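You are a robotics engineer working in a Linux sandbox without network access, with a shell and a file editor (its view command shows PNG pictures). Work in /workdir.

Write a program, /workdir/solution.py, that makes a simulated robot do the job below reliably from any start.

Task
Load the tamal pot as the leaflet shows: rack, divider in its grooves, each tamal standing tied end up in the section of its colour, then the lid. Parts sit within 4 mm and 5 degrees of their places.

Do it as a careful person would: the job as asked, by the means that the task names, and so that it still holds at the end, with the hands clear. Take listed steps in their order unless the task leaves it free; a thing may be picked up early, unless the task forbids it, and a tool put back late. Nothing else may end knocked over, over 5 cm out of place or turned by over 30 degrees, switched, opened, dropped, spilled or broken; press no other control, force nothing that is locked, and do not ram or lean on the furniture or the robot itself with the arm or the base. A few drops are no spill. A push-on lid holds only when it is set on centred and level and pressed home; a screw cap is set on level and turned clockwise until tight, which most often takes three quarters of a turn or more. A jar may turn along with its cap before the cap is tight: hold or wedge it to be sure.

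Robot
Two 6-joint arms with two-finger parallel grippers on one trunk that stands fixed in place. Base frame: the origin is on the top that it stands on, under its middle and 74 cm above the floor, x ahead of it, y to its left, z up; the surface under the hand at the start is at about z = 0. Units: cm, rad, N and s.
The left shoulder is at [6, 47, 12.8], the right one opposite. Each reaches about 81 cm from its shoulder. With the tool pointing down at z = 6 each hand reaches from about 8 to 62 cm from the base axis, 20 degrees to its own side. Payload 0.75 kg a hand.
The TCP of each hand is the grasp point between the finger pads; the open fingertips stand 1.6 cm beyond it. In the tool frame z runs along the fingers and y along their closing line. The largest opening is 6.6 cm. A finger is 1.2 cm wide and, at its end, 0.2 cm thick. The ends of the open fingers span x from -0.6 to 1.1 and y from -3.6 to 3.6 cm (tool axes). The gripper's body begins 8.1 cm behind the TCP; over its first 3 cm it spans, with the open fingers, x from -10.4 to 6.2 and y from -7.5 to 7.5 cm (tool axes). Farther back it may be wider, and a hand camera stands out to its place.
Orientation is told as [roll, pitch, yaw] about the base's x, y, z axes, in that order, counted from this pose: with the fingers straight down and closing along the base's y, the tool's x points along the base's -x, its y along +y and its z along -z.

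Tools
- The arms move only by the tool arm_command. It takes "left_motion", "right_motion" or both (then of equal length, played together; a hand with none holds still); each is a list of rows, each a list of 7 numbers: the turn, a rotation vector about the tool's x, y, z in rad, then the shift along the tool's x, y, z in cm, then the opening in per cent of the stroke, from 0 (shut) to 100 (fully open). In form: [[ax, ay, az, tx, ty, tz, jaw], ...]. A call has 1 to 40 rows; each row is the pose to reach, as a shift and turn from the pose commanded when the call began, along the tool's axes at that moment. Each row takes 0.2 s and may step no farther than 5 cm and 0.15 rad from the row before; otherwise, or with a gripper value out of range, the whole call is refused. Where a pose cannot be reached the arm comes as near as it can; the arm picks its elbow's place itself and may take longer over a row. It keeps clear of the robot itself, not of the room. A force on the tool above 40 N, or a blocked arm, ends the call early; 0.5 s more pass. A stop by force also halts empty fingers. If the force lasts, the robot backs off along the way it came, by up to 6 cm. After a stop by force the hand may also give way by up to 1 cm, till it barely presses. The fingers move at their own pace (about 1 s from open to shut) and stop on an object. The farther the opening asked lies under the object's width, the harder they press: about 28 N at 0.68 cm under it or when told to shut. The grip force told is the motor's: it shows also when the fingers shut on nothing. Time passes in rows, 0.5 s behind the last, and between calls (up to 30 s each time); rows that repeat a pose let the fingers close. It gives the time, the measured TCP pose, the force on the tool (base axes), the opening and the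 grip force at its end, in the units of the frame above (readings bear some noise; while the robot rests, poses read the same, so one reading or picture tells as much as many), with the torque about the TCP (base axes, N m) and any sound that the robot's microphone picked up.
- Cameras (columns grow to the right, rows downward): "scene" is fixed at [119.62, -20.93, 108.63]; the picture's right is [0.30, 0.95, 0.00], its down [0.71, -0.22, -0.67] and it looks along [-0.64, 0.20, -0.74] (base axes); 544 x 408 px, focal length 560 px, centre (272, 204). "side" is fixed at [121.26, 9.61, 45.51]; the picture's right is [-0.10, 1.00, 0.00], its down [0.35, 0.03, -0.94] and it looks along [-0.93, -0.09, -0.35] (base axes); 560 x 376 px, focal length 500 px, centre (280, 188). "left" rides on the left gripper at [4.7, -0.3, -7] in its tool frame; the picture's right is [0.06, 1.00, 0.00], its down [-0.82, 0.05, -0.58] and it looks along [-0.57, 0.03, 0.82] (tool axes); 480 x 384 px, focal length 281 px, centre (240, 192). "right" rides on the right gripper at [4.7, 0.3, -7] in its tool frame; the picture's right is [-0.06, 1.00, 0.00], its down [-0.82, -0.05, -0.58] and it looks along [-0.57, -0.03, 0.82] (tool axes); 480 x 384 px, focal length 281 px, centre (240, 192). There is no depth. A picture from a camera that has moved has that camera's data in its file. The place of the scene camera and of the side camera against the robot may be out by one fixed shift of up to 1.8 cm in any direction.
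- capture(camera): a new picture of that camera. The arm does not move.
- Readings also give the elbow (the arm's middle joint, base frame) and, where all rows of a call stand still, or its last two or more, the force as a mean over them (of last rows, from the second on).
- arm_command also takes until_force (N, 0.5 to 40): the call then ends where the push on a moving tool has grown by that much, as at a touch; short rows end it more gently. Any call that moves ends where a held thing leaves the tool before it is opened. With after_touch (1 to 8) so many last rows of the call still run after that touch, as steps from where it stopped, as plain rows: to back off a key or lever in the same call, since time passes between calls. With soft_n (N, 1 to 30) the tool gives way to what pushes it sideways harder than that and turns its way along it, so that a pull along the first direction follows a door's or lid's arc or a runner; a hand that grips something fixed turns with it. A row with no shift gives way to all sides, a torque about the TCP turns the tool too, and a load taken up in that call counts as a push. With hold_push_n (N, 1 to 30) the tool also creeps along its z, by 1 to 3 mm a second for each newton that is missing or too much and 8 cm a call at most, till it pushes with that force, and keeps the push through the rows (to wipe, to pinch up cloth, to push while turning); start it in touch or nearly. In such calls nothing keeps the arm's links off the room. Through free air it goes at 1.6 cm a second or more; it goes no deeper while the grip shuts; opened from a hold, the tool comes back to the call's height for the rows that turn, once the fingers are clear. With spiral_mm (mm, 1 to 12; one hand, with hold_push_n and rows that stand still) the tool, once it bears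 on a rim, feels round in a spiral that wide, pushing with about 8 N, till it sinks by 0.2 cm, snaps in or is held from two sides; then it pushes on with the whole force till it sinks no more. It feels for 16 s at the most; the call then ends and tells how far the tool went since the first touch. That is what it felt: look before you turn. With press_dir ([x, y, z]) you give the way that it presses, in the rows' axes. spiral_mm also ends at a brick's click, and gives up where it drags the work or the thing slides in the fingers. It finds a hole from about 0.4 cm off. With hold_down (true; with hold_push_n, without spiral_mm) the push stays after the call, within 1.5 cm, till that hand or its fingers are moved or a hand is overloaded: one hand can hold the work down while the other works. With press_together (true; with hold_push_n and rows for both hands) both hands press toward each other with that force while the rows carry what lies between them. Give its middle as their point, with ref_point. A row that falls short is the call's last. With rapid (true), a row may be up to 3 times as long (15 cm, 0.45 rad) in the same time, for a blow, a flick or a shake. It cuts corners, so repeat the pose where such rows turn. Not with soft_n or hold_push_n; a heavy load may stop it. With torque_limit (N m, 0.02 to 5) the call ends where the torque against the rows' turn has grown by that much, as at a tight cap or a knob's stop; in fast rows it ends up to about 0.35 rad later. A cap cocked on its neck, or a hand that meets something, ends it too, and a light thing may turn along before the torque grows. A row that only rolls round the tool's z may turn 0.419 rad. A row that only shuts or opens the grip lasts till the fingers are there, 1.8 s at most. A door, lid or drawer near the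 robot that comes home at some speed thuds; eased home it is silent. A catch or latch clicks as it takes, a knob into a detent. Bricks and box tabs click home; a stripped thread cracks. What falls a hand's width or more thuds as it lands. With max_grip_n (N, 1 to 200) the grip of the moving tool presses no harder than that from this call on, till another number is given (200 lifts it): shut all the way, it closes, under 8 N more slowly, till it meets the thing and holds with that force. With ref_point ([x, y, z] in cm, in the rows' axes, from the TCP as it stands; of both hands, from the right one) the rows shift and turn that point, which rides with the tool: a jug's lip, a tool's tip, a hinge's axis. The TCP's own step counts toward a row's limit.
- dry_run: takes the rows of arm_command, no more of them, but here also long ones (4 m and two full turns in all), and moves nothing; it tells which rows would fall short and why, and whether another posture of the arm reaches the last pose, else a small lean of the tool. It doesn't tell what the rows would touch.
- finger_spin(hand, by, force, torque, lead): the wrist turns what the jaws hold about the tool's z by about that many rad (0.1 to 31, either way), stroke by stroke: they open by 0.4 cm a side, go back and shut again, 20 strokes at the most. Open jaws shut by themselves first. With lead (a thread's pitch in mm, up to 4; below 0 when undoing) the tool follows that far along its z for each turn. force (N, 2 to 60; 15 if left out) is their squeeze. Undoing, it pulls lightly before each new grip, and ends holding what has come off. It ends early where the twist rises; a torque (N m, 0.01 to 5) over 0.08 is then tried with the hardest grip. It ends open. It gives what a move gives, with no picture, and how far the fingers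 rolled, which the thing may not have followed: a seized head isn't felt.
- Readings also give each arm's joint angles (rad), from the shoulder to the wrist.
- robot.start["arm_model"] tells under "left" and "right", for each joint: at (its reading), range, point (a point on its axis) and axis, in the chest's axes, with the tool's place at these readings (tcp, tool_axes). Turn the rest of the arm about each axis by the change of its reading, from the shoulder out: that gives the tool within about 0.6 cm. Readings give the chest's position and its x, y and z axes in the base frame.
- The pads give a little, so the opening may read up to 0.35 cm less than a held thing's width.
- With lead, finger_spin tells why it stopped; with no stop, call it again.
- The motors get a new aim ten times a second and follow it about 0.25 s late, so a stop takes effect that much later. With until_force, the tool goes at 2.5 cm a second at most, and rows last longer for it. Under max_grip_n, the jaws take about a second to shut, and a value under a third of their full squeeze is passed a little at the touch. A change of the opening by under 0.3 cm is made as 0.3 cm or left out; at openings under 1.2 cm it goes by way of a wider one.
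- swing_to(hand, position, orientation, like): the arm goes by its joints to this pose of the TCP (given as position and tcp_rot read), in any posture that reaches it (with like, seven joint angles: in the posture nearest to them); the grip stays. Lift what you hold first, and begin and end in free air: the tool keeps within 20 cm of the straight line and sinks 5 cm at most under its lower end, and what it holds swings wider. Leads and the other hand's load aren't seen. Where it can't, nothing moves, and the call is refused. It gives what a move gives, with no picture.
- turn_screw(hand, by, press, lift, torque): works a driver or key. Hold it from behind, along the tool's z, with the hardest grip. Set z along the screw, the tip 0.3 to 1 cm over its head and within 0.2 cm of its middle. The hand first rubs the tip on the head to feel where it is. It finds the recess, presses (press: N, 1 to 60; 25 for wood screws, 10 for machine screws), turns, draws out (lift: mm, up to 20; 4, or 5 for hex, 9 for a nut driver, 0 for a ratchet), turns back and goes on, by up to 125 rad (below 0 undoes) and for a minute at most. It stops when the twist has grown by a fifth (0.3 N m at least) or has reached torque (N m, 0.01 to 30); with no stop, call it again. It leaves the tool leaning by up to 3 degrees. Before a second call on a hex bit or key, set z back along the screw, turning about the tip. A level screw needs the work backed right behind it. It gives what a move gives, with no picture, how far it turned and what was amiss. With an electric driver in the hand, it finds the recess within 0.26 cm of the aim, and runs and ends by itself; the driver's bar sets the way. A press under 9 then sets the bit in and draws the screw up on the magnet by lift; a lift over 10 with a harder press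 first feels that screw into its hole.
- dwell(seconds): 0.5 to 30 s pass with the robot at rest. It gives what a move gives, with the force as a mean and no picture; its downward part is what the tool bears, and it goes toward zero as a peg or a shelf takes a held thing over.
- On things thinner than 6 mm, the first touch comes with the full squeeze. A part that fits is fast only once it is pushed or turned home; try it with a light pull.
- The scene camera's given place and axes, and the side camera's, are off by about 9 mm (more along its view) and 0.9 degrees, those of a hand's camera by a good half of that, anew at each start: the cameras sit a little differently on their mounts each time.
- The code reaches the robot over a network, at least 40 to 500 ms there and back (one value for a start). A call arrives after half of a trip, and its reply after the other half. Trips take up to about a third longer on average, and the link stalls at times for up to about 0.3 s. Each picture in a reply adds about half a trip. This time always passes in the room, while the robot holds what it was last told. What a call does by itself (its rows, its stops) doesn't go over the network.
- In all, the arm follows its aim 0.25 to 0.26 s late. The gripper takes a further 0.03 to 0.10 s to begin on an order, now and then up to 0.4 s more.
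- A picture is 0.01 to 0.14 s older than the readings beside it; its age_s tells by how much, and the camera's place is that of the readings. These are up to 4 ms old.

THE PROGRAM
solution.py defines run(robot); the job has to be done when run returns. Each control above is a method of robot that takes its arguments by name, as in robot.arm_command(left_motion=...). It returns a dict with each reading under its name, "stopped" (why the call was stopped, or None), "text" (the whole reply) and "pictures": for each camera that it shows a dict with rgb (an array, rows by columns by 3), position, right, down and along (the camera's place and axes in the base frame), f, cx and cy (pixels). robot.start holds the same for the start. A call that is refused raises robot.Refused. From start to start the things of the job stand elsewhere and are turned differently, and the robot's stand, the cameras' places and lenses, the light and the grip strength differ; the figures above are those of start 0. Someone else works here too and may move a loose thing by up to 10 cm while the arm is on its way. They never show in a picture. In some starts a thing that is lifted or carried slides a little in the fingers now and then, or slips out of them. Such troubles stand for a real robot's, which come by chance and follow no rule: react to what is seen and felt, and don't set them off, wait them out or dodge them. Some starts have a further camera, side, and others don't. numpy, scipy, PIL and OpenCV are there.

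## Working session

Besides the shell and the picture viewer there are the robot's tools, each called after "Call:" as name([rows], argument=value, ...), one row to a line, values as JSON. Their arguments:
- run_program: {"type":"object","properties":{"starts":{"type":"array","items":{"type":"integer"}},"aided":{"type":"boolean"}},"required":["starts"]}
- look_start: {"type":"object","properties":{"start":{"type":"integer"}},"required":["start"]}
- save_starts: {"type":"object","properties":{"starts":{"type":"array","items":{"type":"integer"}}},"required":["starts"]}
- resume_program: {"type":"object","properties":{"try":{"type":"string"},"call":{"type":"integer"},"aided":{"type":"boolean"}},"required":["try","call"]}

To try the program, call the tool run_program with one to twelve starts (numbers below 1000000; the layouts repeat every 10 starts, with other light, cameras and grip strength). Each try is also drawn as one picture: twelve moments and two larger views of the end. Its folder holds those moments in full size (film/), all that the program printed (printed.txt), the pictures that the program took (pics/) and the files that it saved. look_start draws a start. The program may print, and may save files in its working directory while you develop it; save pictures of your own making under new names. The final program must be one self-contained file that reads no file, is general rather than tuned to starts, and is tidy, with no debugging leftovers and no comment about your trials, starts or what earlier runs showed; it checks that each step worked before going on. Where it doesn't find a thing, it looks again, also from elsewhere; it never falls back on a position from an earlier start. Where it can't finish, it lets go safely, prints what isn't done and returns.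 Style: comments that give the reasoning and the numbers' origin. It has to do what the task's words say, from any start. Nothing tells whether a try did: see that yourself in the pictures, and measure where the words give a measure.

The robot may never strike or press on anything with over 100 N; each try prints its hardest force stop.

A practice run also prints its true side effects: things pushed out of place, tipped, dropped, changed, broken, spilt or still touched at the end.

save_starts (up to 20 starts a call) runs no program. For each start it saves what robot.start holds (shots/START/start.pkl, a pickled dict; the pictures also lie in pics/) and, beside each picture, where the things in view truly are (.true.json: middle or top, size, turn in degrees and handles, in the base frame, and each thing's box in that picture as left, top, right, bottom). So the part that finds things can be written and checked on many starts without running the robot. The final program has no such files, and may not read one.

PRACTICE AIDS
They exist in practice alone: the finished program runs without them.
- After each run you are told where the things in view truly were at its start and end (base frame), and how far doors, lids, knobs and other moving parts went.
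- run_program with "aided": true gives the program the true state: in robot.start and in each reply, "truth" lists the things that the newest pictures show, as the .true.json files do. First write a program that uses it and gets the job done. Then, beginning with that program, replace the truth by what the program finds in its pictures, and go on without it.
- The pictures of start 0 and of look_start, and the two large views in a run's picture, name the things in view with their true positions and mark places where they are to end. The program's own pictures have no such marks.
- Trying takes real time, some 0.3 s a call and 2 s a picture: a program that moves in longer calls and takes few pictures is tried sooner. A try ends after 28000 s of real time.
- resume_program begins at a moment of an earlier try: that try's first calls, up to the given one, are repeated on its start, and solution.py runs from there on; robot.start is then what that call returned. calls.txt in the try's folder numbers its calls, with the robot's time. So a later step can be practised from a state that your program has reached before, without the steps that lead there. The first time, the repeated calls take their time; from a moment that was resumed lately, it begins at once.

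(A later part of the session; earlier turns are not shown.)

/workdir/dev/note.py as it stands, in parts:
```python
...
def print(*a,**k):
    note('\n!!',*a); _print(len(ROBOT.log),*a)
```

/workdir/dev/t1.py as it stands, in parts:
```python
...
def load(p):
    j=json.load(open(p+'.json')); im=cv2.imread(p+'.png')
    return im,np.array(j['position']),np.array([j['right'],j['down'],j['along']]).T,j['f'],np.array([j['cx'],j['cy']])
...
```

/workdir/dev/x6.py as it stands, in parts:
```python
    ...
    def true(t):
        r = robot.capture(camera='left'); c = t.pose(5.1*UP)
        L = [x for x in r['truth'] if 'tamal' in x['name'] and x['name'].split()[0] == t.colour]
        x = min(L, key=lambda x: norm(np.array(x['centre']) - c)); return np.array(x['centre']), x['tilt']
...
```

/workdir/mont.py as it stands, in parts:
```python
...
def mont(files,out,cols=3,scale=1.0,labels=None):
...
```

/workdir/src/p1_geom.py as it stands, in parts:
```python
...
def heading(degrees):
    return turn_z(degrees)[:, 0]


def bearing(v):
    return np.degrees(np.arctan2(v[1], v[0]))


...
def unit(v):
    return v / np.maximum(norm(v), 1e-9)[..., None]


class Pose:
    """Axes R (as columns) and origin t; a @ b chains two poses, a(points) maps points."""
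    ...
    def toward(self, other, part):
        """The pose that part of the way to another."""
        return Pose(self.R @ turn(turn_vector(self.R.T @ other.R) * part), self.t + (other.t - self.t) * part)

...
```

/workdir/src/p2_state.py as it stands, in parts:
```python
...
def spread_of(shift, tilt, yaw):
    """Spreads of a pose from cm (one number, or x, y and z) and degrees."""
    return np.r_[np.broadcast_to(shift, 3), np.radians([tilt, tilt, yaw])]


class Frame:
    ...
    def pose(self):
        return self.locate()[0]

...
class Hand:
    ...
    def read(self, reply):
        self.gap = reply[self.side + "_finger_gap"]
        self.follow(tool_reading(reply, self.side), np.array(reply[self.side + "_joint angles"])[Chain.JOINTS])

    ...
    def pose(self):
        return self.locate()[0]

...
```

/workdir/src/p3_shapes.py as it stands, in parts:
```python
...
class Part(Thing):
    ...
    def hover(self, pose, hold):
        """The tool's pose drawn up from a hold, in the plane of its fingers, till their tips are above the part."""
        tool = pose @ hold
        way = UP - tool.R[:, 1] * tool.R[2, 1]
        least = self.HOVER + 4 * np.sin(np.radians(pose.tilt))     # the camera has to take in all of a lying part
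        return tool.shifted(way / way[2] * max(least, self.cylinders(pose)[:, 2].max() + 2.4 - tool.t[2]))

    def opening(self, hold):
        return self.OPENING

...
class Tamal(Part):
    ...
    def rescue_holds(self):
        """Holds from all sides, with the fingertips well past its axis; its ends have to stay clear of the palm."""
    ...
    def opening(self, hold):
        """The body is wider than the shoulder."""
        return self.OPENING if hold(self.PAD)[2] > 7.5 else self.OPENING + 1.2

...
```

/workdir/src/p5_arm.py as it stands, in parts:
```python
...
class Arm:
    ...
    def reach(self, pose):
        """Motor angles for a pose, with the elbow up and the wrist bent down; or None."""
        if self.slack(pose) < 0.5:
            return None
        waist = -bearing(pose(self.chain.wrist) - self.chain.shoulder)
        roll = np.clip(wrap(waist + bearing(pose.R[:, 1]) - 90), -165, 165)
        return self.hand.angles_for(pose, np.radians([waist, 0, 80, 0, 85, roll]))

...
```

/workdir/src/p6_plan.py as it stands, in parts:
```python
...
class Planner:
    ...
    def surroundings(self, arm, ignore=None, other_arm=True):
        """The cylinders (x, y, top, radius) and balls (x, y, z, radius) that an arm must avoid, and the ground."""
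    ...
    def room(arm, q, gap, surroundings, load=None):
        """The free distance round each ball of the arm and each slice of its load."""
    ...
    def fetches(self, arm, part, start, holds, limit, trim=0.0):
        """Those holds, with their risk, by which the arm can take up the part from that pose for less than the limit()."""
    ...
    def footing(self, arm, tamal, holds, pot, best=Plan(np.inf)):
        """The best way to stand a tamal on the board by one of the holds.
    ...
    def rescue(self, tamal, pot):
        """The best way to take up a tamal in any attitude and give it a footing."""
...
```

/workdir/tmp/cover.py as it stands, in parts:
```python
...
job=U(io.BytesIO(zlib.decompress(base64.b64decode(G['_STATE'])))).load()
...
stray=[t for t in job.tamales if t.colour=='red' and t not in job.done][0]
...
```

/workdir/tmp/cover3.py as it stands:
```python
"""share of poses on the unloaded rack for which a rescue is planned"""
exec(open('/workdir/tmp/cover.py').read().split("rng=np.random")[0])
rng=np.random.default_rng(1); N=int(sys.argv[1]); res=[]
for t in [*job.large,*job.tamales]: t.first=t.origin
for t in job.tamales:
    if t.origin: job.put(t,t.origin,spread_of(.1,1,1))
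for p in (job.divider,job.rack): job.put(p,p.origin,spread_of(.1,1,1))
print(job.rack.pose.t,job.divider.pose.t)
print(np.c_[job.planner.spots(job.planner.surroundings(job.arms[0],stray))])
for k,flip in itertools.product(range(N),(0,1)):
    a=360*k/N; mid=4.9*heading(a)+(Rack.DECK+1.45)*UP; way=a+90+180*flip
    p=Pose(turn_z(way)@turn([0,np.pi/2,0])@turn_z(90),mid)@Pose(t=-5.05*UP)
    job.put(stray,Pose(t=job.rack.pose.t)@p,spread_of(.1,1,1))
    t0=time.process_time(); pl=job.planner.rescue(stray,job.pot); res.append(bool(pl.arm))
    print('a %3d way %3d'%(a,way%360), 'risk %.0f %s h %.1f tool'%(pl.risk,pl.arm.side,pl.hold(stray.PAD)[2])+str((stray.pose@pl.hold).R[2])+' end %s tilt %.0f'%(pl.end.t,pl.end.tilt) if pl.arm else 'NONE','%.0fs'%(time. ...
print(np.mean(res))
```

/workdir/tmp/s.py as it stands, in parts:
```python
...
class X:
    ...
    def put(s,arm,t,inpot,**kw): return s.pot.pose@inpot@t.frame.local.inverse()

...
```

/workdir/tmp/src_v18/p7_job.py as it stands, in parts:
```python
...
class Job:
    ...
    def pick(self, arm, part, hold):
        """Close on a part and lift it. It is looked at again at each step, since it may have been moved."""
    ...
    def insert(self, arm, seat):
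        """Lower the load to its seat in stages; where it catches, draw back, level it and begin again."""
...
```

Call:
resume_program(try="046_start14", call=351, aided=true)

```text
start 14: the program ran to its end; ended at 2695 s after 813 calls; force stops 0; side effects: none; picture: runs/050_start14/film.png
truly, at the start (base frame, cm): steaming rack middle [42.8, -18.0, 7.5], turned 135.0 degrees; pot divider middle [50.2, 3.2, 5.8], turned -165.0 degrees; green tamal middle [13.4, 19.1, 6.4], turned 135.0 degrees; green tamal middle [22.6, 19.8, 6.4], turned 135.0 degrees; green tamal middle [4.2, 18.4, 6.4], turned 135.0 degrees; red tamal middle [14.1, 28.3, 6.4], turned 135.0 degrees; red tamal middle [12.7, 9.9, 6.4], turned 135.0 degrees; red tamal middle [17.7, 14.8, 6.4], turned 135.0 degrees; pink tamal middle [18.4, 24.0, 6.4], turned 135.0 degrees; pink tamal middle [9.2, 23.3, 6.4], turned 135.0 degrees; pink tamal middle [8.5, 14.1, 6.4], turned 135.0 degrees; domed lid middle [62.8, -16.8, 5.0], turned 135.0 degrees; leaflet middle [24.4, -30.6, 13.3], turned 132.0 degrees; tamal work board middle [36.4, -0.4, 1.5], turned 135.0 degrees; tamal pot middle [27.9, -1.1, 7.0], turned 135.0 degrees
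truly, at the end (base frame, cm): steaming rack middle [27.8, -1.1, 7.9], turned 73.0 degrees; pot divider middle [25.8, -0.5, 8.8], turned -105.0 degrees; green tamal middle [26.8, -6.8, 9.4], turned 46.0 degrees; green tamal middle [24.9, -4.0, 9.4], turned -121.0 degrees; green tamal middle [22.0, -1.9, 9.4], turned -137.0 degrees; red tamal middle [31.5, -1.8, 9.4], turned 138.0 degrees; red tamal middle [31.5, -5.5, 9.4], turned 172.0 degrees; red tamal middle [33.1, 1.0, 9.4], turned -2.0 degrees; pink tamal middle [26.6, 2.5, 9.4], turned -74.0 degrees; pink tamal middle [29.9, 4.1, 9.4], turned -69.0 degrees; pink tamal middle [23.3, 2.3, 9.4], turned 107.0 degrees; domed lid middle [27.9, -1.0, 15.6], turned 139.0 degrees; leaflet middle [24.4, -30.6, 13.3], turned 132.0 degrees; tamal pot middle [27.8, -1.0, 7.0], turned 135.0 degrees; tamal work board middle [36.4, -0.4, 1.5], turned 135.0 degrees
119 STOP stopped in row 6 (left hand): the force on the tool changed by as much as was asked
129 STOP stopped in row 5 (left hand): the force on the tool changed by as much as was asked
217 STOP stopped in row 5 (left hand): the force on the tool changed by as much as was asked
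389 Beginning anew: the fingers didn't close on the red tamal.
413 Beginning anew: the right arm finds no free way.
415 STOP stopped in row 11 (right hand): the force on the tool changed by as much as was asked
579 Beginning anew: the red tamal is no longer where it was.
813 The pot is loaded and closed.
813 calls 813 cpu 513
```

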